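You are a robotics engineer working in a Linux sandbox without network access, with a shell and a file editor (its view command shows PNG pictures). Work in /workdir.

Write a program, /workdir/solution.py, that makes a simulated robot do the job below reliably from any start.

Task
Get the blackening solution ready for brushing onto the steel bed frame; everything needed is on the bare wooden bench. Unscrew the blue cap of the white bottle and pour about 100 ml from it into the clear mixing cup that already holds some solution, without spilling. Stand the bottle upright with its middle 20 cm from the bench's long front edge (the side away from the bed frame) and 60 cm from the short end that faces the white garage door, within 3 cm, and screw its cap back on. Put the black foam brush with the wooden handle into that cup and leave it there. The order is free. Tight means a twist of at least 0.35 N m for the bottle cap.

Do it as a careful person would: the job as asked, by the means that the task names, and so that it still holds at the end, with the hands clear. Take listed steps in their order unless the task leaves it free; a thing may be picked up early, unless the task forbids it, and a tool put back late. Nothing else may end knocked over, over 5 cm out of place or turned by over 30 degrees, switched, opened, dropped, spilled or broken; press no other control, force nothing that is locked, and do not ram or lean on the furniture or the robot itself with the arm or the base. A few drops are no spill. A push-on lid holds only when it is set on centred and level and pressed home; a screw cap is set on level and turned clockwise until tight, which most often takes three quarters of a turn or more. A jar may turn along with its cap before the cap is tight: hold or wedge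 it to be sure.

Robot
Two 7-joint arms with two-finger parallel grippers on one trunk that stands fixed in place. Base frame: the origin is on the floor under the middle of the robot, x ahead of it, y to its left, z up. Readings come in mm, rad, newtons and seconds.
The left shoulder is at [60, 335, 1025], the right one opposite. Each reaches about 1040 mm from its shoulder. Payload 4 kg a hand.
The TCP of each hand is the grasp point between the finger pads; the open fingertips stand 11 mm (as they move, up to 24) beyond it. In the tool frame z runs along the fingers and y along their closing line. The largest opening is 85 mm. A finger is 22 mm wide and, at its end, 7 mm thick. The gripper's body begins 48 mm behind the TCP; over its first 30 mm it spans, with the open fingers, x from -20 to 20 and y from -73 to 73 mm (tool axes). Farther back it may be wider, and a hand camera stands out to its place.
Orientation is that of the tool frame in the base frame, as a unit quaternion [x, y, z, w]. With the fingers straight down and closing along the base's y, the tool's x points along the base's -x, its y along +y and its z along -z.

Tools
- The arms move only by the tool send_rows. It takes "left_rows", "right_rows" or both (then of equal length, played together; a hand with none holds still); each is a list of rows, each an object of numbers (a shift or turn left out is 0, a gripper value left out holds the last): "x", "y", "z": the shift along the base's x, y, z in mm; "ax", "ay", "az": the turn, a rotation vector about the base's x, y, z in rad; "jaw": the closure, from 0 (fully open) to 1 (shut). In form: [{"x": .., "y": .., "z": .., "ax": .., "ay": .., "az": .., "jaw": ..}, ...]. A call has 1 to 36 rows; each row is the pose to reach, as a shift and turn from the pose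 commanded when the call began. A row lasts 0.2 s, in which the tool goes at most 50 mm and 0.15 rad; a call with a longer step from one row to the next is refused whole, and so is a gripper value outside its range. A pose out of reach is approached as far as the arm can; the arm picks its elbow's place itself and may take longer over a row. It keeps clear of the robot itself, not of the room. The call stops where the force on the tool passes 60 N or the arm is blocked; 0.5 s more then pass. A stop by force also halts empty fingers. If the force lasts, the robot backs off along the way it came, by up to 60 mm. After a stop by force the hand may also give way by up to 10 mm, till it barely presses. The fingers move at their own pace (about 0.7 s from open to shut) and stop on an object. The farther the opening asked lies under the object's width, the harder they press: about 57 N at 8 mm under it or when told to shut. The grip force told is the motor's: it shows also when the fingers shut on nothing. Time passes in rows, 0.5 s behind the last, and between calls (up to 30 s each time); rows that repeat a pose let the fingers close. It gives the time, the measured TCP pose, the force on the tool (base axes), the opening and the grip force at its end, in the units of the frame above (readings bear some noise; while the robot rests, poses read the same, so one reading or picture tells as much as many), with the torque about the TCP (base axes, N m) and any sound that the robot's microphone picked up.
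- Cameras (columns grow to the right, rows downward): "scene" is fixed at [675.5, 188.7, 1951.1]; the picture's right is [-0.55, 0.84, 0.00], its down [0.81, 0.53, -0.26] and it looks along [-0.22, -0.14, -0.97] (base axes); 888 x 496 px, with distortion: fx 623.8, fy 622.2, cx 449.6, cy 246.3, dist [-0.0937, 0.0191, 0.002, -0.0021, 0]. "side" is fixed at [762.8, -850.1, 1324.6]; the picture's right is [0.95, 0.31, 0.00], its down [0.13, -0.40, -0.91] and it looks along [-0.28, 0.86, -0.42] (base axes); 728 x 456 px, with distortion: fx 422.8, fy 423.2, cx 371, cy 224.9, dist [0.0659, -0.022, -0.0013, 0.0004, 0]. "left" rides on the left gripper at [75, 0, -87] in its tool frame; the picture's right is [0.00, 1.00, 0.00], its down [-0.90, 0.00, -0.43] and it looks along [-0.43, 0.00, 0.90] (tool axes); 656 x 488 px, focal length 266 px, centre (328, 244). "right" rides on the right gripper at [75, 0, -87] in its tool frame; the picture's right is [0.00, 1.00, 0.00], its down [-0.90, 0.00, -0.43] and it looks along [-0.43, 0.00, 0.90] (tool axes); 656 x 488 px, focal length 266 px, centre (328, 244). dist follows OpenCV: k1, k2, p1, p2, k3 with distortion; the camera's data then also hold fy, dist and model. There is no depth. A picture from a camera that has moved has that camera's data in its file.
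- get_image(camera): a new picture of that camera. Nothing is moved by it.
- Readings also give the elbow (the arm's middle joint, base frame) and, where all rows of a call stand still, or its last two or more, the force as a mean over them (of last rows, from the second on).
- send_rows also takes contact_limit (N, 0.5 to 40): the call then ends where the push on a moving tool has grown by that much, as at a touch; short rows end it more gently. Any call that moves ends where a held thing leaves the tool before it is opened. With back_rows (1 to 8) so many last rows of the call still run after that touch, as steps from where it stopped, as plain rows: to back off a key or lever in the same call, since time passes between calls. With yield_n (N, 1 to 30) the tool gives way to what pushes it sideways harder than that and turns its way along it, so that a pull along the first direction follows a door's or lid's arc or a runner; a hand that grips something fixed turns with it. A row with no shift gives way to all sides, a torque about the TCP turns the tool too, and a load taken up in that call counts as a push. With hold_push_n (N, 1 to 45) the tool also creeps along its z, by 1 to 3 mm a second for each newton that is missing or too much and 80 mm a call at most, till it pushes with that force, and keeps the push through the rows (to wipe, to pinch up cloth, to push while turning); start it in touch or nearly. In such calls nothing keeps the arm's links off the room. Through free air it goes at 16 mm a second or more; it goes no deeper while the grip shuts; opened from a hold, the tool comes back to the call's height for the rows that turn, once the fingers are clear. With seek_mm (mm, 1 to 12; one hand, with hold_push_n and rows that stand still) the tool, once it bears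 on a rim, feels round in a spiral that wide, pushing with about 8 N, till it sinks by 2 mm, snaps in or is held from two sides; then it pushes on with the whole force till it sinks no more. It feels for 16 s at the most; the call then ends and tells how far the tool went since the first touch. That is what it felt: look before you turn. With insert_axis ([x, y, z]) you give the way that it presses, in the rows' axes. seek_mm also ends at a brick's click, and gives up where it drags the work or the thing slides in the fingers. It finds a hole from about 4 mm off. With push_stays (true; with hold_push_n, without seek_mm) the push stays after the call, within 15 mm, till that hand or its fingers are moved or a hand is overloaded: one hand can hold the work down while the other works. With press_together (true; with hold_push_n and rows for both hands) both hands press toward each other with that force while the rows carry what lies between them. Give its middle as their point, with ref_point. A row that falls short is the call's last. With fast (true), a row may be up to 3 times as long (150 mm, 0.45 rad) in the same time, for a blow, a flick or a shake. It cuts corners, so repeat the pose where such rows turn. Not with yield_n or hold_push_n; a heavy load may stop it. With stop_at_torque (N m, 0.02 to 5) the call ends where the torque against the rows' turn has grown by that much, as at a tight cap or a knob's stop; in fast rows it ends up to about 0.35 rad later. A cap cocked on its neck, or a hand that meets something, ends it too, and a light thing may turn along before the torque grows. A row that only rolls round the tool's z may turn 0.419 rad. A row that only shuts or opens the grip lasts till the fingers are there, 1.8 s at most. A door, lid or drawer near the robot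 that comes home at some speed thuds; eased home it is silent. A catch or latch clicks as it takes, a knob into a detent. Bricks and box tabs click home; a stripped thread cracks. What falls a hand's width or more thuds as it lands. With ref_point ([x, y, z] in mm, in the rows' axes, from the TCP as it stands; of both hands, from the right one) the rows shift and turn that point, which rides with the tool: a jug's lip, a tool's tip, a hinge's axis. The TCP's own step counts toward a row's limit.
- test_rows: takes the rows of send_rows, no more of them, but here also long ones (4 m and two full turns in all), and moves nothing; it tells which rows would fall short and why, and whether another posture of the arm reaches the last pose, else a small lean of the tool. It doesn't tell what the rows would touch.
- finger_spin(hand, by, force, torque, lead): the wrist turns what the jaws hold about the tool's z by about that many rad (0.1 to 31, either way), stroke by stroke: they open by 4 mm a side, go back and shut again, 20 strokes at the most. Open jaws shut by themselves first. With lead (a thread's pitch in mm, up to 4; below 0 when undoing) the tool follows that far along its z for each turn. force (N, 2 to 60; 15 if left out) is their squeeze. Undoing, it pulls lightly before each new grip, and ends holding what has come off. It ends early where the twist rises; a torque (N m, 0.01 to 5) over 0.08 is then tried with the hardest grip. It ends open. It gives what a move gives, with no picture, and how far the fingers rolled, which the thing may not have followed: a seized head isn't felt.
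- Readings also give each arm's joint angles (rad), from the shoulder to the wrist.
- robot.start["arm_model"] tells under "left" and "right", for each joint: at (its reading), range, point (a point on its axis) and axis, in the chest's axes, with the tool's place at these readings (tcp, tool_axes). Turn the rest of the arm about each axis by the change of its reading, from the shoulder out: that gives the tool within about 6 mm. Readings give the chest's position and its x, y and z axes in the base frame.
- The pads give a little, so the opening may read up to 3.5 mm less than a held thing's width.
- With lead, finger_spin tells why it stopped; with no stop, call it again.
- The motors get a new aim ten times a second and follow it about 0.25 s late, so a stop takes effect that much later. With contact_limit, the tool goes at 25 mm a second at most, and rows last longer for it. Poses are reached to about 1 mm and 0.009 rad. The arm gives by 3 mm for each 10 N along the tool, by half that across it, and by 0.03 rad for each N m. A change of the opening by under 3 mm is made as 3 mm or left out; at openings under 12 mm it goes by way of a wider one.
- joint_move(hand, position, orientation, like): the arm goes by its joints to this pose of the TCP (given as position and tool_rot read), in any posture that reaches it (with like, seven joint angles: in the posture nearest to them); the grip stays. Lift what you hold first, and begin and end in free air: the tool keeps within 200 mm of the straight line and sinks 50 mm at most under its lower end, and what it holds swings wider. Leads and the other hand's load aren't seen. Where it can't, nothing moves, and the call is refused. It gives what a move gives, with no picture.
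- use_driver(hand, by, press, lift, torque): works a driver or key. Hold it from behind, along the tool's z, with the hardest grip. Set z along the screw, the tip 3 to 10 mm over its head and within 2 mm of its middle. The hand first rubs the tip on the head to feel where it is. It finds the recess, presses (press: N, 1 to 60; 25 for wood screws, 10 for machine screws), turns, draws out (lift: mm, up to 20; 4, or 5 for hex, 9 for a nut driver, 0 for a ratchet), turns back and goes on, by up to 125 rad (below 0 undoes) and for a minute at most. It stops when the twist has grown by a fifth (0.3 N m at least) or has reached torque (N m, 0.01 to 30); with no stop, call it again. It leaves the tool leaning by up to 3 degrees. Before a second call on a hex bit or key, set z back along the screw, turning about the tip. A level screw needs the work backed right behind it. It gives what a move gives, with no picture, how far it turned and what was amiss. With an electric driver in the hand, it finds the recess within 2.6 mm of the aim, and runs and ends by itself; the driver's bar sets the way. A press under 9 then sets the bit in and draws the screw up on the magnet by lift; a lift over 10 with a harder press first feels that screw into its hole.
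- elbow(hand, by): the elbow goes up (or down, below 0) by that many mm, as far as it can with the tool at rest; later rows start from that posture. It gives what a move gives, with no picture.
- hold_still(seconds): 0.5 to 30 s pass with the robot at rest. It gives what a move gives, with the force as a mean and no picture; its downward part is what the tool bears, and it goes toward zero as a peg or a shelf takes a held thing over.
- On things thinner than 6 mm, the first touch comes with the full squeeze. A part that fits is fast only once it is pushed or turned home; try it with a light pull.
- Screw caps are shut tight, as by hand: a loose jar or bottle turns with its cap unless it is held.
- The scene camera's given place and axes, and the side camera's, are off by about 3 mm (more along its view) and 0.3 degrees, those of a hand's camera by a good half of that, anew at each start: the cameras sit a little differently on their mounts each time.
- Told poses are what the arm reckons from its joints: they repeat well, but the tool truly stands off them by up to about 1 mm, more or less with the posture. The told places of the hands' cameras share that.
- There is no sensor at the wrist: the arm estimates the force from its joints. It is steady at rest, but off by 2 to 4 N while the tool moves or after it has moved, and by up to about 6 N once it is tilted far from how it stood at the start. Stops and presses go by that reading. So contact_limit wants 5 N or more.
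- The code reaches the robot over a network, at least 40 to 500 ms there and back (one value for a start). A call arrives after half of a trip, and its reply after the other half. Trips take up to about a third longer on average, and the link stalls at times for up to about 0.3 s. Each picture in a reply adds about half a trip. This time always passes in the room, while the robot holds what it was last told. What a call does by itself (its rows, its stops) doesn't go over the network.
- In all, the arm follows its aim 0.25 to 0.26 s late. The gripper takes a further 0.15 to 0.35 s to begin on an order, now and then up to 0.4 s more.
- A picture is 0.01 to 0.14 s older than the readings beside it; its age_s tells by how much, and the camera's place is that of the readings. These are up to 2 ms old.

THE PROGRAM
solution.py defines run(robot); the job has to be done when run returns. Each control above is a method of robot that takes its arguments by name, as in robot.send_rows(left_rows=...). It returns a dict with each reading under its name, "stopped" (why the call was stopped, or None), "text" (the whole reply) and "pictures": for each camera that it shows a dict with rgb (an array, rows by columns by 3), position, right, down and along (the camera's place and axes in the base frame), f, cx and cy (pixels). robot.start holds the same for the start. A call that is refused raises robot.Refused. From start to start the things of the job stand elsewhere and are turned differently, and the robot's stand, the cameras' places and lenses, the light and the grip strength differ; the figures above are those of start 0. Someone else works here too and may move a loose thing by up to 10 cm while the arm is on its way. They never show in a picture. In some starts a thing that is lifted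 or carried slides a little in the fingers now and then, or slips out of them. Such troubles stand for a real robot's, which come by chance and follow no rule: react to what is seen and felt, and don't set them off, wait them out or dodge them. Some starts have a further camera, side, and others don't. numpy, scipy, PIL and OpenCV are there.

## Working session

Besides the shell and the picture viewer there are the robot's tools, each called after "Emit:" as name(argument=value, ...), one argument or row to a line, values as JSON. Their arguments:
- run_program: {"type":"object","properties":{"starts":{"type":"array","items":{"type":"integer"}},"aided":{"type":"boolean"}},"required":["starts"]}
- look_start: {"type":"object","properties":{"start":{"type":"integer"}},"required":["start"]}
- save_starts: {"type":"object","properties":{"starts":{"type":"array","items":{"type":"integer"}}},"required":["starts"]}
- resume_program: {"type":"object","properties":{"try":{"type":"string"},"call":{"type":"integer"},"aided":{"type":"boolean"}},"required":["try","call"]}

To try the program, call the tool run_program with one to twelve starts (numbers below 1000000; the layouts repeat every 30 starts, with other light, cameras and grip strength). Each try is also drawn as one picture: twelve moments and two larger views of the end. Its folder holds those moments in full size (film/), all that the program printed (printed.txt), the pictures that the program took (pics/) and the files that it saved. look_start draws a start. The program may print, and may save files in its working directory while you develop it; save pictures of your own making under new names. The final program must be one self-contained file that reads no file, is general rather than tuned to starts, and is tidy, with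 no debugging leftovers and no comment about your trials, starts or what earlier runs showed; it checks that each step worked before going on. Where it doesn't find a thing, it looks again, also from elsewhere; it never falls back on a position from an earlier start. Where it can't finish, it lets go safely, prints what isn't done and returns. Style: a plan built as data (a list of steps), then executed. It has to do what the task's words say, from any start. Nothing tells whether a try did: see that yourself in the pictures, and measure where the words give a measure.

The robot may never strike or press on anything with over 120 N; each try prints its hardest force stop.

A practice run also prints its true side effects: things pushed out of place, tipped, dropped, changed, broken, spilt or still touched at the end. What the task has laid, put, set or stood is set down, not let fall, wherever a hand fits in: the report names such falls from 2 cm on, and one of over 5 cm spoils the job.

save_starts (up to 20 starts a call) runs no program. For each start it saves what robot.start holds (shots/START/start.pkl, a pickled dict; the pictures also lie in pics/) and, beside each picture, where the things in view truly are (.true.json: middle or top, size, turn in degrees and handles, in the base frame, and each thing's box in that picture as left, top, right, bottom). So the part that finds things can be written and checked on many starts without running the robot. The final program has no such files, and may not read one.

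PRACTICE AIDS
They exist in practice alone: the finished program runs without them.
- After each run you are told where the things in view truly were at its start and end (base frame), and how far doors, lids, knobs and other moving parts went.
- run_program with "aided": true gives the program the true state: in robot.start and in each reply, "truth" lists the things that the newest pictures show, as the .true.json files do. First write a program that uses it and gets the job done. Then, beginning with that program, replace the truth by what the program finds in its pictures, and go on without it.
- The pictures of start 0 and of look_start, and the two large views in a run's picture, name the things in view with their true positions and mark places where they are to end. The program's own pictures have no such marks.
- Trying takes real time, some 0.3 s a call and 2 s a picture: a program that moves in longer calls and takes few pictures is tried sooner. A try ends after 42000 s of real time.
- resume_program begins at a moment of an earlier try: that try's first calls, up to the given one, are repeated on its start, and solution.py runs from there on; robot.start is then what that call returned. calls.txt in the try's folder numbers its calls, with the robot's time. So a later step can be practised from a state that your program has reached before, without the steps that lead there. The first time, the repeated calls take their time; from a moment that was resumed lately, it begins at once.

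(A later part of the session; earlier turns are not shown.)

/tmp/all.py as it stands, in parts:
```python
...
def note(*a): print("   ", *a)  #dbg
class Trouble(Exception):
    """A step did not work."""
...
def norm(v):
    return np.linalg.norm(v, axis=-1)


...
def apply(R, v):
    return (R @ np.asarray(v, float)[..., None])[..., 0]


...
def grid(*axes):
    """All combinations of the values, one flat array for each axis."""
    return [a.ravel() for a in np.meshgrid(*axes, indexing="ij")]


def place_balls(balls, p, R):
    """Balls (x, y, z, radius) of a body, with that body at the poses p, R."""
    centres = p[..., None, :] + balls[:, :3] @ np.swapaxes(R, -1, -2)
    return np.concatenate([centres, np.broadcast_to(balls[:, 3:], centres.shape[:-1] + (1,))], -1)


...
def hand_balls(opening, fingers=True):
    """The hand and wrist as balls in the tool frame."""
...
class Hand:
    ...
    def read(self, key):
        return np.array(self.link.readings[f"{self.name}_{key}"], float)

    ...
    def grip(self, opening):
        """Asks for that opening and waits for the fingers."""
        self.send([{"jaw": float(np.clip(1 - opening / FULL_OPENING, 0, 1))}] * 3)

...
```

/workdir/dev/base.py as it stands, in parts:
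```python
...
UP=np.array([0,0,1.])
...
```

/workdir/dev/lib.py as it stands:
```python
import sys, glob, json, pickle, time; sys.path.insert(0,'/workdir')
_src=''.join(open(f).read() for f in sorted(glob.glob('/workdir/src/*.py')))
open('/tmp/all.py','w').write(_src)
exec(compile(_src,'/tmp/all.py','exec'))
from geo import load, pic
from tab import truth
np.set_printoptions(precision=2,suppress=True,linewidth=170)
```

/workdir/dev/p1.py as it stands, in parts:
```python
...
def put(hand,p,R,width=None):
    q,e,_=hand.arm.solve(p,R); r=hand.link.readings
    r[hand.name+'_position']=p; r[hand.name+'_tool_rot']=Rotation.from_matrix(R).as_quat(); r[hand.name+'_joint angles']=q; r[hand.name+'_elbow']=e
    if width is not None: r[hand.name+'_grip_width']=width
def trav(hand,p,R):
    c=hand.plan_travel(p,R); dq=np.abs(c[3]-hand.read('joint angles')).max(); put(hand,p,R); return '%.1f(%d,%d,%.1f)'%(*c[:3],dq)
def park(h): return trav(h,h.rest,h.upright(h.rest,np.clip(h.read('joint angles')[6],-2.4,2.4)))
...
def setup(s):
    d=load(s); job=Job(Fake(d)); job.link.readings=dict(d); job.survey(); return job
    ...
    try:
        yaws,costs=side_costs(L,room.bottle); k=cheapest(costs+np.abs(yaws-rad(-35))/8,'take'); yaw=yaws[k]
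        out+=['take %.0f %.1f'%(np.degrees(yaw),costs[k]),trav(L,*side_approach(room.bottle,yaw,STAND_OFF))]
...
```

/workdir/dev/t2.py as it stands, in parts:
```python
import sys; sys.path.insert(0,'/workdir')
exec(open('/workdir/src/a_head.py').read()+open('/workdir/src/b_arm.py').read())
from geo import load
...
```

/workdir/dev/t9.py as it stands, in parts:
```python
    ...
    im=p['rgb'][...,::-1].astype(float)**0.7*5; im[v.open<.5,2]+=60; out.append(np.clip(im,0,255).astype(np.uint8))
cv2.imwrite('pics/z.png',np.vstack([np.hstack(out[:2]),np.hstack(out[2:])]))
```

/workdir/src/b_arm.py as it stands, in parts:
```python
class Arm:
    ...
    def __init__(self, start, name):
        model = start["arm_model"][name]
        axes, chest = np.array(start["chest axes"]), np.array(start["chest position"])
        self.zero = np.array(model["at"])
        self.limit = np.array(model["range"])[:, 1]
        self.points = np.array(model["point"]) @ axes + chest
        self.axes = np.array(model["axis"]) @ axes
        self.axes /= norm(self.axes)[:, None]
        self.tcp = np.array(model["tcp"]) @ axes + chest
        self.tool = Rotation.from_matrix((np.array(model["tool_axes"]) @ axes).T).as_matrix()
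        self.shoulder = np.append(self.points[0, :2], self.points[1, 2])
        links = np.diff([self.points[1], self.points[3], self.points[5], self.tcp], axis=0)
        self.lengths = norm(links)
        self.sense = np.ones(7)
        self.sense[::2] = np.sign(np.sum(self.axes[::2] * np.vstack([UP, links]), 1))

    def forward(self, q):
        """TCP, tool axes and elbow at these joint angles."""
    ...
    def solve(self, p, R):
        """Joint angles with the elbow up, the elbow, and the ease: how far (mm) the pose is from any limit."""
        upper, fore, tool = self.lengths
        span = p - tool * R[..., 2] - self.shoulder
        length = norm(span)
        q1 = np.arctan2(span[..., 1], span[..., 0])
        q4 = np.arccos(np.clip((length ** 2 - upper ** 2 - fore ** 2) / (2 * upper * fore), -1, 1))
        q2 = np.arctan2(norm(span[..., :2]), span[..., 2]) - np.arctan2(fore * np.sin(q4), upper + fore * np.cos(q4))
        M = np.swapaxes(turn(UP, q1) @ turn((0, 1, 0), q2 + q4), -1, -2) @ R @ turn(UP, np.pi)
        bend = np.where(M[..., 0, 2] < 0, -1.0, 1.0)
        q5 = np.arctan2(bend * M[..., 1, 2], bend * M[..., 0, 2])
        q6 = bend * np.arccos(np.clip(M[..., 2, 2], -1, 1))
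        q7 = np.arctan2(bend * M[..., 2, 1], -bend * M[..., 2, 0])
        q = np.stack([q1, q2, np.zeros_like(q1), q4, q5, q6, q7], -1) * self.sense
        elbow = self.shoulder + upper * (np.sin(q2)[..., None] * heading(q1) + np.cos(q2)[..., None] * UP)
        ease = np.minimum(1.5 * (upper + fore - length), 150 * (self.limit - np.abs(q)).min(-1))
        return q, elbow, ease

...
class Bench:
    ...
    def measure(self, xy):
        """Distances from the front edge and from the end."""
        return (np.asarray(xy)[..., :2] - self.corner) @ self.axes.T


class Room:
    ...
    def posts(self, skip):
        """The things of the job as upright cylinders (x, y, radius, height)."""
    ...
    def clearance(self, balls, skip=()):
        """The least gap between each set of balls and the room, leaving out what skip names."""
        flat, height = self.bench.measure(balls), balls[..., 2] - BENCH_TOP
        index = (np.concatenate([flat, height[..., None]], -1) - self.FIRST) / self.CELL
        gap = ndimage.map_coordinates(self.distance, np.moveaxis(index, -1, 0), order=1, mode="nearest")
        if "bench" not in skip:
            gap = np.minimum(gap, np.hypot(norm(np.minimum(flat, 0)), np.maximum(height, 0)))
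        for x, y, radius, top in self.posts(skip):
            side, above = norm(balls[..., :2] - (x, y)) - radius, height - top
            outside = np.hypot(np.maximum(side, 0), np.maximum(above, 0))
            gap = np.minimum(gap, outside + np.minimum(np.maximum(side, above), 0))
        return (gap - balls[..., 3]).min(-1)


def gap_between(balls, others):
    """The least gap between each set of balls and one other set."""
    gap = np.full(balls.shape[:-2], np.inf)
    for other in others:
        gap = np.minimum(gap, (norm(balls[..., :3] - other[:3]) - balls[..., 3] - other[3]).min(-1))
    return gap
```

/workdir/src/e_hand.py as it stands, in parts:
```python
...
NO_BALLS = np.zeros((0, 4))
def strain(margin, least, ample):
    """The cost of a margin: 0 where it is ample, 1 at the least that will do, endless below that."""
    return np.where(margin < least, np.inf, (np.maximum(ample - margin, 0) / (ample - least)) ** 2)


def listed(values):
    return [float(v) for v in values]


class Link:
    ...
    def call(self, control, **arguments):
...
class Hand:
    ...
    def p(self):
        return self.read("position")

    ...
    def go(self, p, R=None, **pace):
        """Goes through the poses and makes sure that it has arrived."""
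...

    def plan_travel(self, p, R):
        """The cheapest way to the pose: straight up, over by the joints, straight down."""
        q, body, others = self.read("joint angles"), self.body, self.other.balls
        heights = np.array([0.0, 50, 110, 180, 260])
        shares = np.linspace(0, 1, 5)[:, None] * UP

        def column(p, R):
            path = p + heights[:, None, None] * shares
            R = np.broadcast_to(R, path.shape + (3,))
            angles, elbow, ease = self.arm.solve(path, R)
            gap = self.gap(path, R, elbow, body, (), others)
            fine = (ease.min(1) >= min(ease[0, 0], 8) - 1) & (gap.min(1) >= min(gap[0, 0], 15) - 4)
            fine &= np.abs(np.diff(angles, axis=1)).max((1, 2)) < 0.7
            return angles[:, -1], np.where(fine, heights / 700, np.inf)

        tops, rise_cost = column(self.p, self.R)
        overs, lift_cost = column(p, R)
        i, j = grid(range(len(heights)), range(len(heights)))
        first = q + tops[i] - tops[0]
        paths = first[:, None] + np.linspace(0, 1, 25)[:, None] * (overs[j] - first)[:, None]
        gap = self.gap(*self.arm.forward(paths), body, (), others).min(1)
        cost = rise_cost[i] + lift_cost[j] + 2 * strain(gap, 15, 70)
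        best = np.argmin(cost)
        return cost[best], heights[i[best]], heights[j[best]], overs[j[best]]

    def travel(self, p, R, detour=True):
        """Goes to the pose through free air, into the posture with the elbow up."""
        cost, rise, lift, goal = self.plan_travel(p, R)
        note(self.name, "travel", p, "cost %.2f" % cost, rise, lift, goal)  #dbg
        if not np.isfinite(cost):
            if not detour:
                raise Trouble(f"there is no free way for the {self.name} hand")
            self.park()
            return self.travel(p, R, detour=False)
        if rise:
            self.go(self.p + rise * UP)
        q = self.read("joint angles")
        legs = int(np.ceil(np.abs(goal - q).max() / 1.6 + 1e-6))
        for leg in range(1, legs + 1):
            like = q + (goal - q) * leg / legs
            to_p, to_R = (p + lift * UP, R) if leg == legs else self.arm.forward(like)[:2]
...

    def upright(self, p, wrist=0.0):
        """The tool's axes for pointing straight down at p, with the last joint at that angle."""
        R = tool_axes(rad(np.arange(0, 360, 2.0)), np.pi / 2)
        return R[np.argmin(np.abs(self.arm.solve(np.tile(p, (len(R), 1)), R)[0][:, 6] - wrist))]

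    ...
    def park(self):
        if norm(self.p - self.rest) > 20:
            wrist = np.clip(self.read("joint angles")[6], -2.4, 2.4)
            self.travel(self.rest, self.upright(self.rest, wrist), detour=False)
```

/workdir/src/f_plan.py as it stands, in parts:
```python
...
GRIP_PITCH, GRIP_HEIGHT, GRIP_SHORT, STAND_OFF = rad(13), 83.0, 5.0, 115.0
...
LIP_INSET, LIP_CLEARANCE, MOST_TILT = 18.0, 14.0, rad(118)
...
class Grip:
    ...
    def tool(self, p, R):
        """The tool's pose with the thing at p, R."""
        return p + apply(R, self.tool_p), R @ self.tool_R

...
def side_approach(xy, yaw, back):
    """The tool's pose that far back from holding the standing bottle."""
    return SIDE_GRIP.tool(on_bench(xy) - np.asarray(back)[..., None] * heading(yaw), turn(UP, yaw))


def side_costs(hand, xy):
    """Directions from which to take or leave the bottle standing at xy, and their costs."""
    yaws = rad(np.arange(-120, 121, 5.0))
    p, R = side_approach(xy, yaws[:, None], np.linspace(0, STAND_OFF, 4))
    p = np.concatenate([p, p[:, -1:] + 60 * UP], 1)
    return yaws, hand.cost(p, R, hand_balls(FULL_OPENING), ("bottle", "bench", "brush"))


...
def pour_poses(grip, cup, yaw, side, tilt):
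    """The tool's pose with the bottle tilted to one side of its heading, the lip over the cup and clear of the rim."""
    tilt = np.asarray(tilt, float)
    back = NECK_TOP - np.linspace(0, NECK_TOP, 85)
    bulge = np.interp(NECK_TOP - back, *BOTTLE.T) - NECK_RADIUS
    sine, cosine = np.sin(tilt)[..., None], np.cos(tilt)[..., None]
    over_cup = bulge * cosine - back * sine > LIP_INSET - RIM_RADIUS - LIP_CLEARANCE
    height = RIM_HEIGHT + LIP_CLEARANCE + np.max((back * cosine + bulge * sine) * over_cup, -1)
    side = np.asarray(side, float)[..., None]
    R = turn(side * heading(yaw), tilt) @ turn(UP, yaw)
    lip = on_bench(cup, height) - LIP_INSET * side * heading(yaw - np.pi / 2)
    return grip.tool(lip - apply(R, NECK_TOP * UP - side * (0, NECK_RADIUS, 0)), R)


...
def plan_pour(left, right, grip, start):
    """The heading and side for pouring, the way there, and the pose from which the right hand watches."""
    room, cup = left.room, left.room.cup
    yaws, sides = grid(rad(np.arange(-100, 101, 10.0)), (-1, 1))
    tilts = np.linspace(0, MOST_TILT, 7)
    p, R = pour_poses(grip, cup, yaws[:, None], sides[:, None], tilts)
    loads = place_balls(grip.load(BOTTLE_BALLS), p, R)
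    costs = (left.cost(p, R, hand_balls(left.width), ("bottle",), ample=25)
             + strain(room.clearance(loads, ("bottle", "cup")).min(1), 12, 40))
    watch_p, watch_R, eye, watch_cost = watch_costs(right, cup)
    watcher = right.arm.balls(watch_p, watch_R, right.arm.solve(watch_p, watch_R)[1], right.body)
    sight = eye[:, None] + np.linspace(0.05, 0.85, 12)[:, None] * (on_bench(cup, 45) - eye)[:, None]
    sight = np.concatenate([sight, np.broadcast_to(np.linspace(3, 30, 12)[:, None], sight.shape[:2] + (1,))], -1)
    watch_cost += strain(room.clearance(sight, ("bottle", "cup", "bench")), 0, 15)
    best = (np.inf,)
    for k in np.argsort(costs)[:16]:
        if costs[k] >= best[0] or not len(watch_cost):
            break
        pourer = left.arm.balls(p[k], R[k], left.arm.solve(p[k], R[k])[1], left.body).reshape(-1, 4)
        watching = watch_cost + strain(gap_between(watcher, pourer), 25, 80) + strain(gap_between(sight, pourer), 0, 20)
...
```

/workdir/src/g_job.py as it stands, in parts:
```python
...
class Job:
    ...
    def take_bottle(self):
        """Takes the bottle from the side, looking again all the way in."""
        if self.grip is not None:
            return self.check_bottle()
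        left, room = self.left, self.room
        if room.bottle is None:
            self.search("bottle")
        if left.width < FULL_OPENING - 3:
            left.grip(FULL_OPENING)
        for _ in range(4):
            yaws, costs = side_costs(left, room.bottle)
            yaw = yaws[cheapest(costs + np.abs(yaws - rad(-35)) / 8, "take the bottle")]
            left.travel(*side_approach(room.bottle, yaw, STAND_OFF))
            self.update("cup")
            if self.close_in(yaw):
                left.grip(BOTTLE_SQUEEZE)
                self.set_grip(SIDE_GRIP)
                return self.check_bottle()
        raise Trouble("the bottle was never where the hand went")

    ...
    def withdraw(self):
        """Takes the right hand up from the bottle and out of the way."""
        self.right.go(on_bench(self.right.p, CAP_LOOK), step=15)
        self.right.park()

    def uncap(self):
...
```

```bash
cd /workdir; python3 - <<'E'
s=open('src/b_arm.py').read()
s=s.replace("bend = np.where(M[..., 0, 2] < 0, -1.0, 1.0)","level = 1 - 2 * R[..., 2, 2] ** 2\n        bend = np.where(M[..., 0, 2] < 0.9 * level * np.abs(M[..., 1, 2]), -1.0, 1.0)")
s=s.replace("        q6 = bend * np.arccos(np.clip(M[..., 2, 2], -1, 1))","        q6 = bend * np.arccos(np.clip(M[..., 2, 2], -1, 1))")
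open('src/b_arm.py','w').write(s)
s=open('src/f_plan.py').read()
s=s.replace('''    return grip.tool(lip - apply(R, NECK_TOP * UP - side * (0, NECK_RADIUS, 0)), R)
''','''    p, R = grip.tool(lip - apply(R, NECK_TOP * UP - side * (0, NECK_RADIUS, 0)), R)
    balls = place_balls(hand_balls(2 * BOTTLE_RADIUS), p, R)
    room = (balls[..., 3] + LIP_CLEARANCE) ** 2 - np.maximum(norm(balls[..., :2] - cup) - RIM_RADIUS, 0) ** 2
    lift = (BENCH_TOP + RIM_HEIGHT + np.sqrt(np.abs(room)) - balls[..., 2]) * (room > 0)
    return p + lift.max(-1, initial=0)[..., None] * UP, R
''')
open('src/f_plan.py','w').write(s)
s=open('src/g_job.py').read()
s=s.replace('''        if left.width < FULL_OPENING - 3:''','''        self.right.park()
        if left.width < FULL_OPENING - 3:''')
open('src/g_job.py','w').write(s)
s=open('dev/p1.py').read()
s=s.replace("        yaws,costs=side_costs(L,room.bottle);","        out+=[park(Rr)]; yaws,costs=side_costs(L,room.bottle);")
open('dev/p1.py','w').write(s)
E
(python3 dev/p1.py $(seq 0 14) > /tmp/a.txt 2>&1 &  python3 dev/p1.py $(seq 15 29) > /tmp/b.txt 2>&1; wait); cat /tmp/a.txt /tmp/b.txt
```

```text
 0 0.0(0,0,1.0) take 0 0.0 0.3(0,180,2.9) here 0.8 0.1(0,0,1.9) 0.3(0,0,1.0) pour plan cost 0.62 yaw 50 side 1 eye 260 130 0.3(0,180,2.7) 0.3(180,0,2.8) ->548,-41,10 0.0 
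      goal gap 38 yaw 10 lift 18 0.3(180,0,2.9) brush direct 0.00 right [-72.     0.    18.35] [ 0.  0. -1.] [1. 0. 0.] 0.1(0,50,3.6) dip 0.0 192 0 2.0(180,260,2.2) 0.1(50,0,2.8) t5
 1 0.0(0,0,1.3) take -25 0.0 0.2(0,110,2.9) here inf ->589,-138,-20 0.0 lift 18 0.1(0,50,1.9) 0.1(50,0,0.8) pour plan cost 0.58 yaw 50 side 1 eye 260 130 0.3(0,180,2.6) 0.3(180,0,2.6) ->549,-48,10 0.0 
      goal gap 38 yaw 10 lift 18 0.3(180,0,2.9) brush direct 0.00 right [-72.     0.    18.35] [ 0.  0. -1.] [1. 0. 0.] 0.0(0,0,1.0) dip 0.0 192 0 1.4(180,180,1.9) 0.1(50,0,2.7) t5
 2 0.0(0,0,0.8) take -30 0.0 0.2(0,110,2.5) here inf ->601,-193,-35 0.0 lift 18 0.1(0,50,1.8) 0.1(50,0,0.7) pour plan cost 0.46 yaw -59 side 1 eye 260 130 2.1(0,260,2.9) 2.1(260,0,3.0) ->601,-133,-50 0.0 
      goal gap 30 yaw 5 lift 18 0.3(180,0,2.8) brush direct 0.00 right [-72.     0.    18.35] [ 0.  0. -1.] [1. 0. 0.] 0.0(0,0,1.2) dip 0.0 156 0 inf(0,0,3.2) 0.1(50,0,3.2) t6
 3 0.0(0,0,1.0) take -55 0.0 0.1(0,50,3.0) here inf ->629,-218,-50 0.1 lift 18 0.1(0,50,1.9) 0.1(50,0,0.7) pour plan cost 0.51 yaw -29 side 1 eye 260 130 0.2(0,110,2.6) 0.2(110,0,2.7) ->629,-218,-35 0.1 
      goal gap 35 yaw -5 lift 18 0.2(110,0,2.7) brush direct 0.24 right [-70.01   0.    20.19] [-0.22  0.   -0.97] [ 0.97  0.   -0.22] 0.1(0,0,1.4) dip 0.1 252 0 inf(0,0,4.5) 0.2(110,0,2.7) t6
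 4 0.0(0,0,1.0) take 10 0.0 0.1(0,50,3.0) here inf ->632,-198,10 0.1 lift 18 0.0(0,0,1.9) 0.1(50,0,0.7) pour plan cost 0.54 yaw -40 side 1 eye 260 130 0.2(0,110,2.6) 0.2(110,0,2.7) ->632,-198,-35 0.1 
      goal gap 35 yaw -10 lift 18 0.2(110,0,2.8) brush direct 0.20 right [-70.01   0.    20.19] [-0.22  0.   -0.97] [-0.97 -0.    0.22] 0.0(0,0,1.6) dip 0.1 216 9 inf(0,0,2.5) 0.2(110,0,2.9) t6
 5 0.0(0,0,1.0) take -60 0.0 0.3(0,180,3.1) here inf ->629,-196,-65 0.1 lift 18 0.1(0,50,1.9) 0.1(50,0,0.7) pour plan cost 0.56 yaw 29 side 1 eye 260 130 0.3(0,180,2.6) 0.3(180,0,2.6) ->629,-196,10 0.1 
      goal gap 78 yaw 10 lift 18 0.3(180,0,2.8) brush direct 0.00 right [-72.     0.    18.35] [ 0.  0. -1.] [1. 0. 0.] 0.0(0,0,0.7) dip 0.0 180 0 0.4(180,110,3.0) 0.1(50,0,2.7) t5
 6 0.0(0,0,1.0) take 30 0.0 0.1(0,50,3.2) here inf ->580,-100,10 0.0 lift 18 0.0(0,0,1.9) 0.1(50,0,0.8) pour plan cost 0.56 yaw 80 side -1 eye 260 95 inf(0,0,2.7) 1.4(0,0,2.7) ->580,-100,10 0.0 
      goal gap 73 yaw 10 lift 18 0.3(180,0,2.9) brush direct 0.00 right [-72.     0.    18.35] [ 0.  0. -1.] [1. 0. 0.] 0.0(0,0,3.5) dip 0.0 204 0 0.8(260,50,3.9) 0.1(50,0,2.5) t6
 7 0.0(0,0,1.0) take -5 0.0 0.3(0,180,2.8) here 0.1 0.1(0,50,1.9) 0.1(50,0,0.9) pour plan cost 0.54 yaw -90 side 1 eye 260 130 inf(0,0,3.0) inf(0,0,3.0) ->601,-154,-50 0.0 
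      goal gap 65 yaw 5 lift 18 0.3(180,0,2.8) brush direct 0.19 right [-70.01   0.    20.19] [-0.22  0.   -0.97] [-0.97 -0.    0.22] 0.1(0,50,0.8) dip 0.1 180 0 1.1(180,260,2.4) 0.1(50,0,3.3) t6
 8 0.0(0,0,1.0) take 0 0.0 0.1(0,50,2.8) here inf ->627,-220,-5 0.1 lift 18 0.0(0,0,1.9) 0.1(50,0,0.7) pour plan cost 0.47 yaw -70 side 1 eye 260 130 0.4(0,180,2.7) 0.4(180,0,2.8) ->627,-190,-65 0.1 
      goal gap 47 yaw -50 lift 18 0.2(110,0,2.8) brush direct 1.20 right [-67.98   0.    20.63] [-0.45  0.   -0.89] [-0.89 -0.    0.45] 0.6(0,0,1.0) dip 0.3 204 9 inf(0,0,2.7) 0.2(110,0,3.2) t6
 9 0.0(0,0,1.9) take -10 0.0 0.2(0,110,2.8) here 0.3 0.1(0,50,1.9) 0.1(50,0,0.8) pour plan cost 0.55 yaw -90 side 1 eye 260 95 0.7(0,260,3.1) 0.6(260,0,3.0) ->600,-212,-65 0.0 
      goal gap 47 yaw 20 lift 18 0.3(180,0,3.0) brush direct 0.18 right [-70.01   0.    20.19] [-0.22  0.   -0.97] [-0.97 -0.    0.22] 0.0(0,0,1.5) dip 0.1 168 0 0.7(260,260,2.2) 0.1(50,0,3.2) t6
10 0.0(0,0,0.7) take -5 0.0 0.2(0,110,2.9) here inf ->601,-126,-5 0.0 lift 18 0.1(0,50,1.9) 0.1(50,0,0.8) pour plan cost 0.56 yaw 29 side 1 eye 260 130 0.3(0,180,3.2) 0.3(180,0,3.2) ->581,-96,10 0.0 
      goal gap 29 yaw 10 lift 18 0.3(180,0,2.9) brush direct 0.37 right [-70.01   0.    20.19] [-0.22  0.   -0.97] [ 0.97  0.   -0.22] 0.0(0,0,5.2) dip 0.1 180 9 inf(0,0,5.2) 0.2(110,0,3.2) t6
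11 0.0(0,0,1.0) take -80 0.0 0.2(0,110,3.1) here inf ->551,-51,-80 0.0 lift 18 0.0(0,0,1.9) 0.1(50,0,0.9) pour plan cost 0.59 yaw -10 side 1 eye 260 130 0.6(50,180,1.8) 0.6(180,50,2.3) ->551,-51,-5 0.0 
      goal gap 27 yaw 5 lift 18 0.3(180,0,2.9) brush direct 0.00 right [-72.     0.    18.35] [ 0.  0. -1.] [-1. -0. -0.] 0.0(0,0,3.1) dip 0.0 228 0 1.3(260,110,3.1) 0.2(50,0,2.1) t6
12 0.0(0,0,1.0) take -10 0.0 0.2(0,110,2.8) here inf ->630,-192,-5 0.1 lift 18 0.0(0,0,1.9) 0.1(50,0,0.7) pour plan cost 0.56 yaw 40 side 1 eye 260 130 0.2(0,110,2.6) 0.2(110,0,2.5) ->630,-192,10 0.1 
      goal gap 29 yaw 10 lift 18 0.3(180,0,2.8) brush direct 0.18 right [-70.01   0.    20.19] [-0.22  0.   -0.97] [-0.97 -0.    0.22] 0.0(0,0,0.8) dip 0.1 216 9 2.1(180,260,1.5) 0.1(50,0,2.7) t6
13 0.0(0,0,0.9) take -10 0.0 0.3(0,110,2.8) here inf ->598,-149,-5 0.0 lift 18 0.1(0,0,1.8) 0.1(50,0,0.7) pour plan cost 0.56 yaw -50 side 1 eye 260 130 1.9(0,260,2.9) 1.9(260,0,3.0) ->598,-119,-50 0.0 
      goal gap 30 yaw -10 lift 18 0.3(180,0,2.8) brush direct 0.00 right [-72.     0.    18.35] [ 0.  0. -1.] [1. 0. 0.] 0.0(0,0,0.9) dip 0.0 156 0 0.4(260,50,2.8) 0.1(50,0,3.2) t6
14 0.0(0,0,0.9) take -15 0.0 0.3(0,180,2.6) here 0.9 ->602,-148,-20 0.0 lift 18 0.1(0,50,1.8) 0.1(50,0,0.7) pour plan cost 0.47 yaw -80 side 1 eye 260 130 0.5(0,260,2.7) 0.5(260,0,2.9) ->582,-88,-65 0.1 
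      goal gap 56 yaw -50 lift 18 0.3(180,0,2.9) brush direct 0.00 right [-72.     0.    18.35] [ 0.  0. -1.] [1. 0. 0.] 0.0(0,0,0.6) dip 0.0 180 0 0.4(260,50,2.2) 0.1(50,0,2.9) t5
15 0.0(0,0,1.0) take 20 0.0 0.0(0,0,3.1) here inf ->630,-207,10 0.1 lift 18 0.0(0,0,1.8) 0.1(50,0,0.7) pour plan cost 0.48 yaw -70 side 1 eye 260 130 0.4(0,260,2.7) 0.4(260,0,2.9) ->630,-207,-65 0.1 
      goal gap 49 yaw -40 lift 18 0.3(180,0,2.9) brush direct 1.24 right [-67.98   0.    20.63] [-0.45  0.   -0.89] [-0.89 -0.    0.45] 0.0(0,0,1.3) dip 0.3 204 9 inf(0,0,3.0) 0.2(110,0,3.3) t6
16 0.0(0,0,1.0) take -10 0.0 0.2(0,110,2.8) here inf ->593,-133,-5 0.0 lift 18 0.1(0,50,1.8) 0.1(50,0,0.8) pour plan cost 0.55 yaw -70 side 1 eye 260 130 1.6(0,260,3.0) 1.6(260,0,3.0) ->553,-163,-65 0.0 
      goal gap 51 yaw -10 lift 18 0.3(180,0,2.9) brush direct 0.00 right [-72.     0.    18.35] [ 0.  0. -1.] [1. 0. 0.] 0.0(0,0,1.3) dip 0.0 168 0 2.0(260,50,3.5) 1.0(0,0,3.2) t5
17 0.0(0,0,1.6) take -35 0.0 0.2(0,110,2.8) here inf ->599,-194,-35 0.0 lift 18 0.1(0,50,1.8) 0.1(50,0,0.7) pour plan cost 0.56 yaw -40 side -1 eye 260 130 0.3(0,180,3.0) 0.3(180,0,2.9) ->600,-134,-35 0.0 
      goal gap 39 yaw 5 lift 18 0.3(180,0,2.8) brush direct 0.00 right [-72.     0.    18.35] [ 0.  0. -1.] [1. 0. 0.] 0.0(0,0,2.8) dip 0.0 156 0 1.3(260,180,2.6) 0.1(50,0,3.1) t6
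18 0.0(0,0,0.6) TROUBLE there is no way to take t2
19 0.0(0,0,2.3) take -35 0.0 0.2(0,110,2.8) here 1.1 ->612,-244,-35 0.0 lift 18 0.1(0,50,1.9) 0.1(50,0,0.6) pour plan cost 0.55 yaw -90 side 1 eye 260 95 1.8(50,260,2.9) 1.8(260,50,3.2) ->552,-214,-65 0.0 
      goal gap 47 yaw 29 lift 18 0.2(110,0,3.2) brush direct 0.00 right [-72.     0.    18.35] [ 0.  0. -1.] [1. 0. 0.] 0.0(0,0,2.7) dip 0.0 156 0 0.4(260,50,3.5) 0.1(50,0,3.2) t6
20 0.0(0,0,1.1) take 15 0.0 0.2(0,110,3.2) here inf ->577,-49,10 0.1 lift 18 0.0(0,0,1.8) 0.1(50,0,0.9) pour plan cost 0.51 yaw 70 side -1 eye 260 130 inf(0,0,3.0) inf(0,0,3.0) ->577,-49,10 0.1 
      goal gap 49 yaw 10 lift 18 0.3(180,0,2.9) brush direct 0.00 right [-72.     0.    18.35] [ 0.  0. -1.] [1. 0. 0.] 0.0(0,0,1.1) dip 0.0 192 0 1.4(180,50,2.1) 0.1(50,0,2.8) t5
21 0.0(0,0,1.1) take 15 0.0 0.2(0,50,3.1) here inf ->584,-109,10 0.0 lift 18 0.0(0,0,1.9) 0.1(50,0,0.8) pour plan cost 0.55 yaw -59 side 1 eye 260 130 0.4(0,260,2.7) 0.4(260,0,2.9) ->584,-109,-65 0.0 
      goal gap 47 yaw -5 lift 18 0.3(180,0,2.9) brush direct 0.00 right [-72.     0.    18.35] [ 0.  0. -1.] [1. 0. 0.] 0.0(0,0,0.7) dip 0.0 180 0 0.4(260,50,2.9) 0.1(50,0,2.9) t6
22 0.0(0,0,0.6) take -65 0.0 0.3(0,180,3.1) here inf ->578,-90,-65 0.0 lift 18 0.1(0,50,1.9) 0.1(50,0,0.8) pour plan cost 0.56 yaw -29 side 1 eye 260 95 0.4(0,260,2.4) 0.4(260,0,2.7) ->598,-150,-35 0.0 
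      goal gap 74 yaw -40 lift 18 0.2(110,50,3.1) brush direct 0.00 right [-72.     0.    18.35] [ 0.  0. -1.] [1. 0. 0.] 0.0(0,0,0.7) dip 0.0 192 0 0.6(260,110,1.8) 0.1(50,0,2.6) t6
23 0.0(0,0,0.9) take -55 0.0 0.3(0,180,3.2) here inf ->631,-220,-50 0.1 lift 45 0.1(0,50,1.9) 0.1(50,0,0.7) pour plan cost 0.56 yaw 29 side 1 eye 260 130 0.3(0,180,3.0) 0.3(180,0,2.9) ->631,-220,10 0.1 
      goal gap 29 yaw 20 lift 18 0.3(180,0,2.9) brush direct 1.68 right [-56.01   0.    20.19] [-0.22  0.   -0.97] [-0.97 -0.    0.22] brush relay 1.35 right [ 636.13 -240.91    4.47] brush direct 0.00 right [-72.     0.    18.35] [ 0.  0. -1.] [1. 0. 0.] 0.0(0,0,2.7) dip 0.0 156 0 1.8(180,180,2.6) 0.1(50,0,3.1) t9
24 0.0(0,0,1.0) take 15 0.0 0.2(0,110,2.9) here inf ->600,-140,10 0.0 lift 18 0.0(0,0,1.9) 0.1(50,0,0.7) pour plan cost 0.56 yaw 70 side -1 eye 260 130 inf(0,0,2.9) inf(0,0,2.9) ->580,-80,10 0.1 
      goal gap 30 yaw 10 lift 18 0.3(180,0,2.9) brush direct 0.00 right [-72.     0.    18.35] [ 0.  0. -1.] [-1. -0. -0.] 0.0(0,0,1.2) dip 0.0 192 0 0.9(260,110,2.2) 0.0(0,0,2.8) t5
25 0.0(0,0,1.0) take -5 0.0 0.2(0,110,2.8) here inf ->598,-122,-5 0.0 lift 18 0.1(0,50,1.9) 0.1(50,0,0.8) pour plan cost 0.59 yaw -40 side 1 eye 260 130 0.4(0,260,2.7) 0.4(260,0,2.9) ->578,-92,-65 0.0 
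      goal gap 27 yaw 5 lift 18 0.3(180,0,2.8) brush direct 0.00 right [-72.     0.    18.35] [ 0.  0. -1.] [1. 0. 0.] 0.0(0,0,1.2) dip 0.0 180 0 1.6(260,0,3.4) 0.2(50,0,2.9) t7
26 0.0(0,0,1.2) take 5 0.0 0.2(0,110,3.1) here 0.9 ->581,-103,10 0.0 lift 18 0.0(0,0,1.9) 0.1(50,0,0.8) pour plan cost 0.56 yaw 29 side 1 eye 260 130 0.3(0,180,3.2) 0.3(180,0,3.0) ->581,-103,10 0.0 
      goal gap 35 yaw 10 lift 18 0.3(180,0,2.9) brush direct 0.00 right [-72.     0.    18.35] [ 0.  0. -1.] [1. 0. 0.] 0.0(0,0,4.9) dip 0.0 156 0 2.1(180,180,3.8) 0.1(50,0,3.1) t6
27 0.0(0,0,1.0) take 5 0.0 0.2(0,110,2.8) here inf ->627,-194,10 0.1 lift 18 0.0(0,0,1.9) 0.1(50,0,0.7) pour plan cost 0.48 yaw 70 side -1 eye 260 130 inf(0,0,2.9) inf(0,0,2.9) ->627,-194,10 0.1 
      goal gap 43 yaw 10 lift 18 0.3(180,0,2.8) brush direct 0.18 right [-70.01   0.    20.19] [-0.22  0.   -0.97] [ 0.97  0.   -0.22] 0.0(0,0,2.5) dip 0.1 192 9 inf(0,0,2.4) 0.2(110,0,3.1) t5
28 0.0(0,0,0.7) take 0 0.0 0.2(0,110,2.8) here inf ->632,-203,-5 0.1 lift 18 0.1(0,0,1.8) 0.1(50,0,0.7) pour plan cost 0.56 yaw 10 side 1 eye 260 130 0.3(0,180,3.2) 0.3(180,0,3.2) ->632,-203,10 0.1 
      goal gap 43 yaw 10 lift 18 0.3(180,0,2.8) brush direct 0.81 right [-70.01   0.    20.19] [-0.22  0.   -0.97] [ 0.97  0.   -0.22] 0.4(0,0,1.1) dip 0.1 180 0 inf(0,0,2.6) 0.2(110,0,2.9) t6
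29 0.0(0,0,0.6) take -55 0.0 0.3(0,180,3.2) here inf ->627,-164,-50 0.1 lift 18 0.1(0,50,1.8) 0.1(50,0,0.7) pour plan cost 0.56 yaw 40 side 1 eye 260 130 0.3(0,180,2.6) 0.3(180,0,2.7) ->627,-164,10 0.1 
      goal gap 79 yaw 10 lift 18 0.3(180,0,2.8) brush direct 0.00 right [-72.     0.    18.35] [ 0.  0. -1.] [1. 0. 0.] 0.0(0,0,2.7) dip 0.0 192 0 0.5(260,110,1.8) 0.1(50,0,2.6) t6
```

```bash
cd /workdir; python3 - <<'E'
s=open('src/e_hand.py').read()
a=s.index("    def plan_travel"); b=s.index("    def upright")
s=s[:a]+'''    def plan_travel(self, p, R):
        """The cheapest way to the pose: straight up, by the joints through some postures, straight down."""
        q, body = self.read("joint angles"), self.body
        others = np.vstack([self.other.balls, self.arm.stand])
        heights = np.array([0.0, 50, 110, 180, 260])

        def column(p, R):
            path = p + heights[:, None, None] * np.linspace(0, 1, 6)[:, None] * UP
            R = np.broadcast_to(R, path.shape + (3,))
            angles, elbow, ease = self.arm.solve(path, R)
            gap = self.gap(path, R, elbow, body, (), others)
            fine = (ease.min(1) >= min(ease[0, 0], 8) - 1) & (gap.min(1) >= min(gap[0, 0], 15) - 4)
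            fine &= np.abs(np.diff(angles, axis=1)).max((1, 2)) < 0.6
            return angles[:, -1], np.flatnonzero(fine)

        def best_way(i, j, postures):
            legs = np.diff(postures, axis=1)
            paths = postures[:, :-1, None] + np.linspace(0, 1, 24)[:, None] * legs[:, :, None]
            tcp, axes, elbow = self.arm.forward(paths)
            gap = self.gap(tcp, axes, elbow, body, (), others).min((1, 2))
            cost = (2 * strain(gap, 15, 65) + (heights[i] + heights[j]) / 800 + np.abs(legs).max(-1).sum(-1) / 12
                    + norm(np.diff(tcp, axis=2)).sum((1, 2)) / 2500)
            k = np.argmin(cost)
            return cost[k], heights[i[k]], heights[j[k]], postures[k, 1:]

        tops, rises = column(self.p, self.R)
        overs, lifts = column(p, R)
        tops += q - tops[0]
        i, j = grid(rises, lifts)
        best = best_way(i, j, np.stack([tops[i], overs[j]], 1))
        random = np.random.default_rng(0)
        for spread in (0.6, 1.0, 1.4):
            if best[0] < 1.2:
                break
            i, j = random.choice(rises, 250), random.choice(lifts, 250)
            via = tops[i] + random.uniform(0.1, 0.9, (250, 7)) * (overs[j] - tops[i])
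            via += spread * random.normal(0, (0.3, 0.3, 0.2, 0.3, 0.4, 0.4, 0.4), (250, 7))
            via = np.clip(via, 0.2 - self.arm.limit, self.arm.limit - 0.2)
            via[:, 3] = np.maximum(via[:, 3], 0.4)
            best = min(best, best_way(i, j, np.stack([tops[i], via, overs[j]], 1)), key=lambda way: way[0])
        return best

    def travel(self, p, R):
        """Goes to the pose through free air, into the posture with the elbow up."""
        cost, rise, lift, postures = self.plan_travel(p, R)
        note(self.name, "travel", p, "cost %.2f" % cost, rise, lift, len(postures), postures[-1])  #dbg
        if not np.isfinite(cost):
            raise Trouble(f"there is no free way for the {self.name} hand")
        if rise:
            self.go(self.p + rise * UP)
        stops = [self.read("joint angles")]
        for posture in postures:
            legs = 1 + int(np.max(np.abs(posture - stops[-1]) / (1.3, 1.3, 1.3, 1.3, 1.6, 1.6, 3.2)))
            stops += list(np.linspace(stops[-1], posture, legs + 1)[1:])
        poses = [self.arm.forward(stop)[:2] for stop in stops[1:-1]] + [(p + lift * UP, R)]
        for like, (to_p, to_R) in zip(stops[1:], poses):
            stopped = self.link.call("joint_move", hand=self.name, position=listed(to_p), like=listed(like),
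                                     orientation=listed(Rotation.from_matrix(to_R).as_quat()))["stopped"]
            if np.abs(self.read("joint angles") - like).max() > 0.1: note("posture off", self.read("joint angles"), like)  #dbg
            if stopped:
                raise Trouble(f"the {self.name} arm was stopped on its way ({stopped})")
        if lift or norm(self.p - p) > 3:
            self.go(p, R)

'''+s[b:]
s=s.replace("self.travel(self.rest, self.upright(self.rest, wrist), detour=False)","self.travel(self.rest, self.upright(self.rest, wrist))")
open('src/e_hand.py','w').write(s)
s=open('src/b_arm.py').read()
s=s.replace('''        self.sense = np.ones(7)''','''        mast = [(-50, 0, z, 60) for z in range(850, 1700, 100)]
        self.stand = np.array(mast + [(self.shoulder[0], side * self.shoulder[1], z, 60) for side in (-1, 1) for z in (820, 900)])
        self.sense = np.ones(7)''')
s=s.replace("gap = np.minimum(gap, np.hypot(norm(np.minimum(flat, 0)), np.maximum(height, 0)))","gap = np.minimum(gap, height)")
s=s.replace('''    gap = np.full(balls.shape[:-2], np.inf)
    for other in others:
        gap = np.minimum(gap, (norm(balls[..., :3] - other[:3]) - balls[..., 3] - other[3]).min(-1))
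    return gap''','''    x, y, z, radius = np.ascontiguousarray(np.moveaxis(balls, -1, 0), np.float32)
    gap = np.full(x.shape, np.inf, np.float32)
    for ox, oy, oz, other_radius in np.asarray(others, np.float32):
        np.minimum(gap, np.sqrt((x - ox) ** 2 + (y - oy) ** 2 + (z - oz) ** 2) - other_radius, out=gap)
    return (gap - radius).min(-1)''')
open('src/b_arm.py','w').write(s)
s=open('src/f_plan.py').read()
s=s.replace('''    watcher = right.arm.balls(watch_p, watch_R, right.arm.solve(watch_p, watch_R)[1], right.body)
''','''    watcher = np.concatenate([right.arm.balls(at, watch_R, right.arm.solve(at, watch_R)[1], right.body)
                              for at in (watch_p, watch_p + 110 * UP)], 1)
''')
s=s.replace('''strain(room.clearance(loads, ("bottle", "cup")).min(1), 12, 40))''','''strain(room.clearance(loads, ("bottle", "cup")).min(1), 12, 40)
             + np.abs(yaws - rad(-25)) / 6)''')
s=s.replace('hand_balls(left.width), ("bottle",), ample=25)','hand_balls(left.width), ("bottle", "cup"))')
open('src/f_plan.py','w').write(s)
s=open('dev/p1.py').read()
s=s.replace("dq=np.abs(c[3]-hand.read('joint angles')).max(); put(hand,p,R); return '%.1f(%d,%d,%.1f)'%(*c[:3],dq)","dq=np.abs(np.diff(np.vstack([hand.read('joint angles'),c[3]]),axis=0)).max(1).sum(); put(hand,p,R); return '%.1f(%d,%d,%.1f%s)'%(*c[:3],dq,'v'*(len(c[3])-1))")
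open('dev/p1.py','w').write(s)
E
cat > dev/p3.py <<'E'
from p1 import *
ims=[]
for s in map(int,sys.argv[1:]):
    job=setup(s); room=job.room
    H=(room.distance<0).sum(-1)*10
    im=cv2.applyColorMap(np.uint8(H),cv2.COLORMAP_JET); im[H==0]=255; im=cv2.resize(im,None,fx=4,fy=4,interpolation=cv2.INTER_NEAREST)
    for x,y,r,t in room.posts(()):
        m=(room.bench.measure(np.array([x,y]))-room.FIRST[:2])/10*4+2; cv2.circle(im,(int(m[1]),int(m[0])),int(r*.4),(0,0,0),1)
    cv2.line(im,(0,42),(680,42),(0,0,0),1); cv2.putText(im,str(s),(5,20),0,.7,(0,0,0),2); ims.append(im[:260])
    if s==18:
        L=job.left; yaws = rad(np.arange(-120, 121, 10.0)); p, R = side_approach(room.bottle, yaws[:, None], np.linspace(0, STAND_OFF, 4)); R=np.broadcast_to(R,p.shape+(3,))
        q,e,ease=L.arm.solve(p,R); g=L.gap(p,R,e,hand_balls(85),("bottle", "bench", "brush"),NO_BALLS)
        for k in range(len(yaws)): print(int(np.degrees(yaws[k])),ease[k].round(),g[k].round())
cv2.imwrite('pics/z.png',np.vstack([np.hstack(ims[i:i+2]) for i in range(0,len(ims),2)]))
E
python3 dev/p3.py 18 0 8 23 19 12 15 28
```

```text
-119 [ -82. -111. -143. -177.] [ -3. -29. -29. -19.]
-110 [-10. -33. -58. -85.] [  2. -11. -24. -25.]
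-100 [58. 49. 34. 13.] [ 6.  1. -1. -6.]
-90 [85. 78. 71. 63.] [5. 8. 1. 1.]
-80 [107. 101.  95.  89.] [-7. 11. 17. 22.]
-70 [123. 117. 112. 106.] [-17.  -5.  10.  32.]
-59 [121. 111. 103.  97.] [-24. -24.  -6.  11.]
-50 [98. 85. 73. 63.] [-38. -41. -22. -10.]
-40 [81. 65. 50. 36.] [-46. -52. -44. -32.]
-29 [71. 53. 35. 19.] [-42. -49. -52. -53.]
-20 [69. 50. 32. 15.] [-55. -49. -52. -53.]
-10 [75. 58. 41. 26.] [-59. -58. -50. -32.]
0 [88. 74. 60. 48.] [-64. -58. -51. -25.]
10 [109.  97.  87.  79.] [-58. -56. -45. -47.]
20 [128. 122. 117. 112.] [-43. -46. -52. -53.]
29 [116. 110. 104.  99.] [-46. -52. -50. -39.]
40 [97. 91. 84. 77.] [-42. -45. -29. -17.]
50 [72. 65. 56. 47.] [-29. -29. -11.   4.]
59 [ 28.  10. -12. -36.] [-19. -11.   4.  25.]
70 [ -46.  -72. -101. -131.] [-10.   7.  21.  45.]
80 [-115. -148. -183. -219.] [ 1. 16. 25. 50.]
90 [-178. -217. -257. -298.] [ 1.  3. 11. 33.]
100 [-233. -277. -322. -368.] [-2. -3. -0.  6.]
110 [-282. -330. -379. -428.] [-45. -59. -53. -50.]
119 [-321. -373. -425. -477.] [-47. -63. -63. -55.]
```

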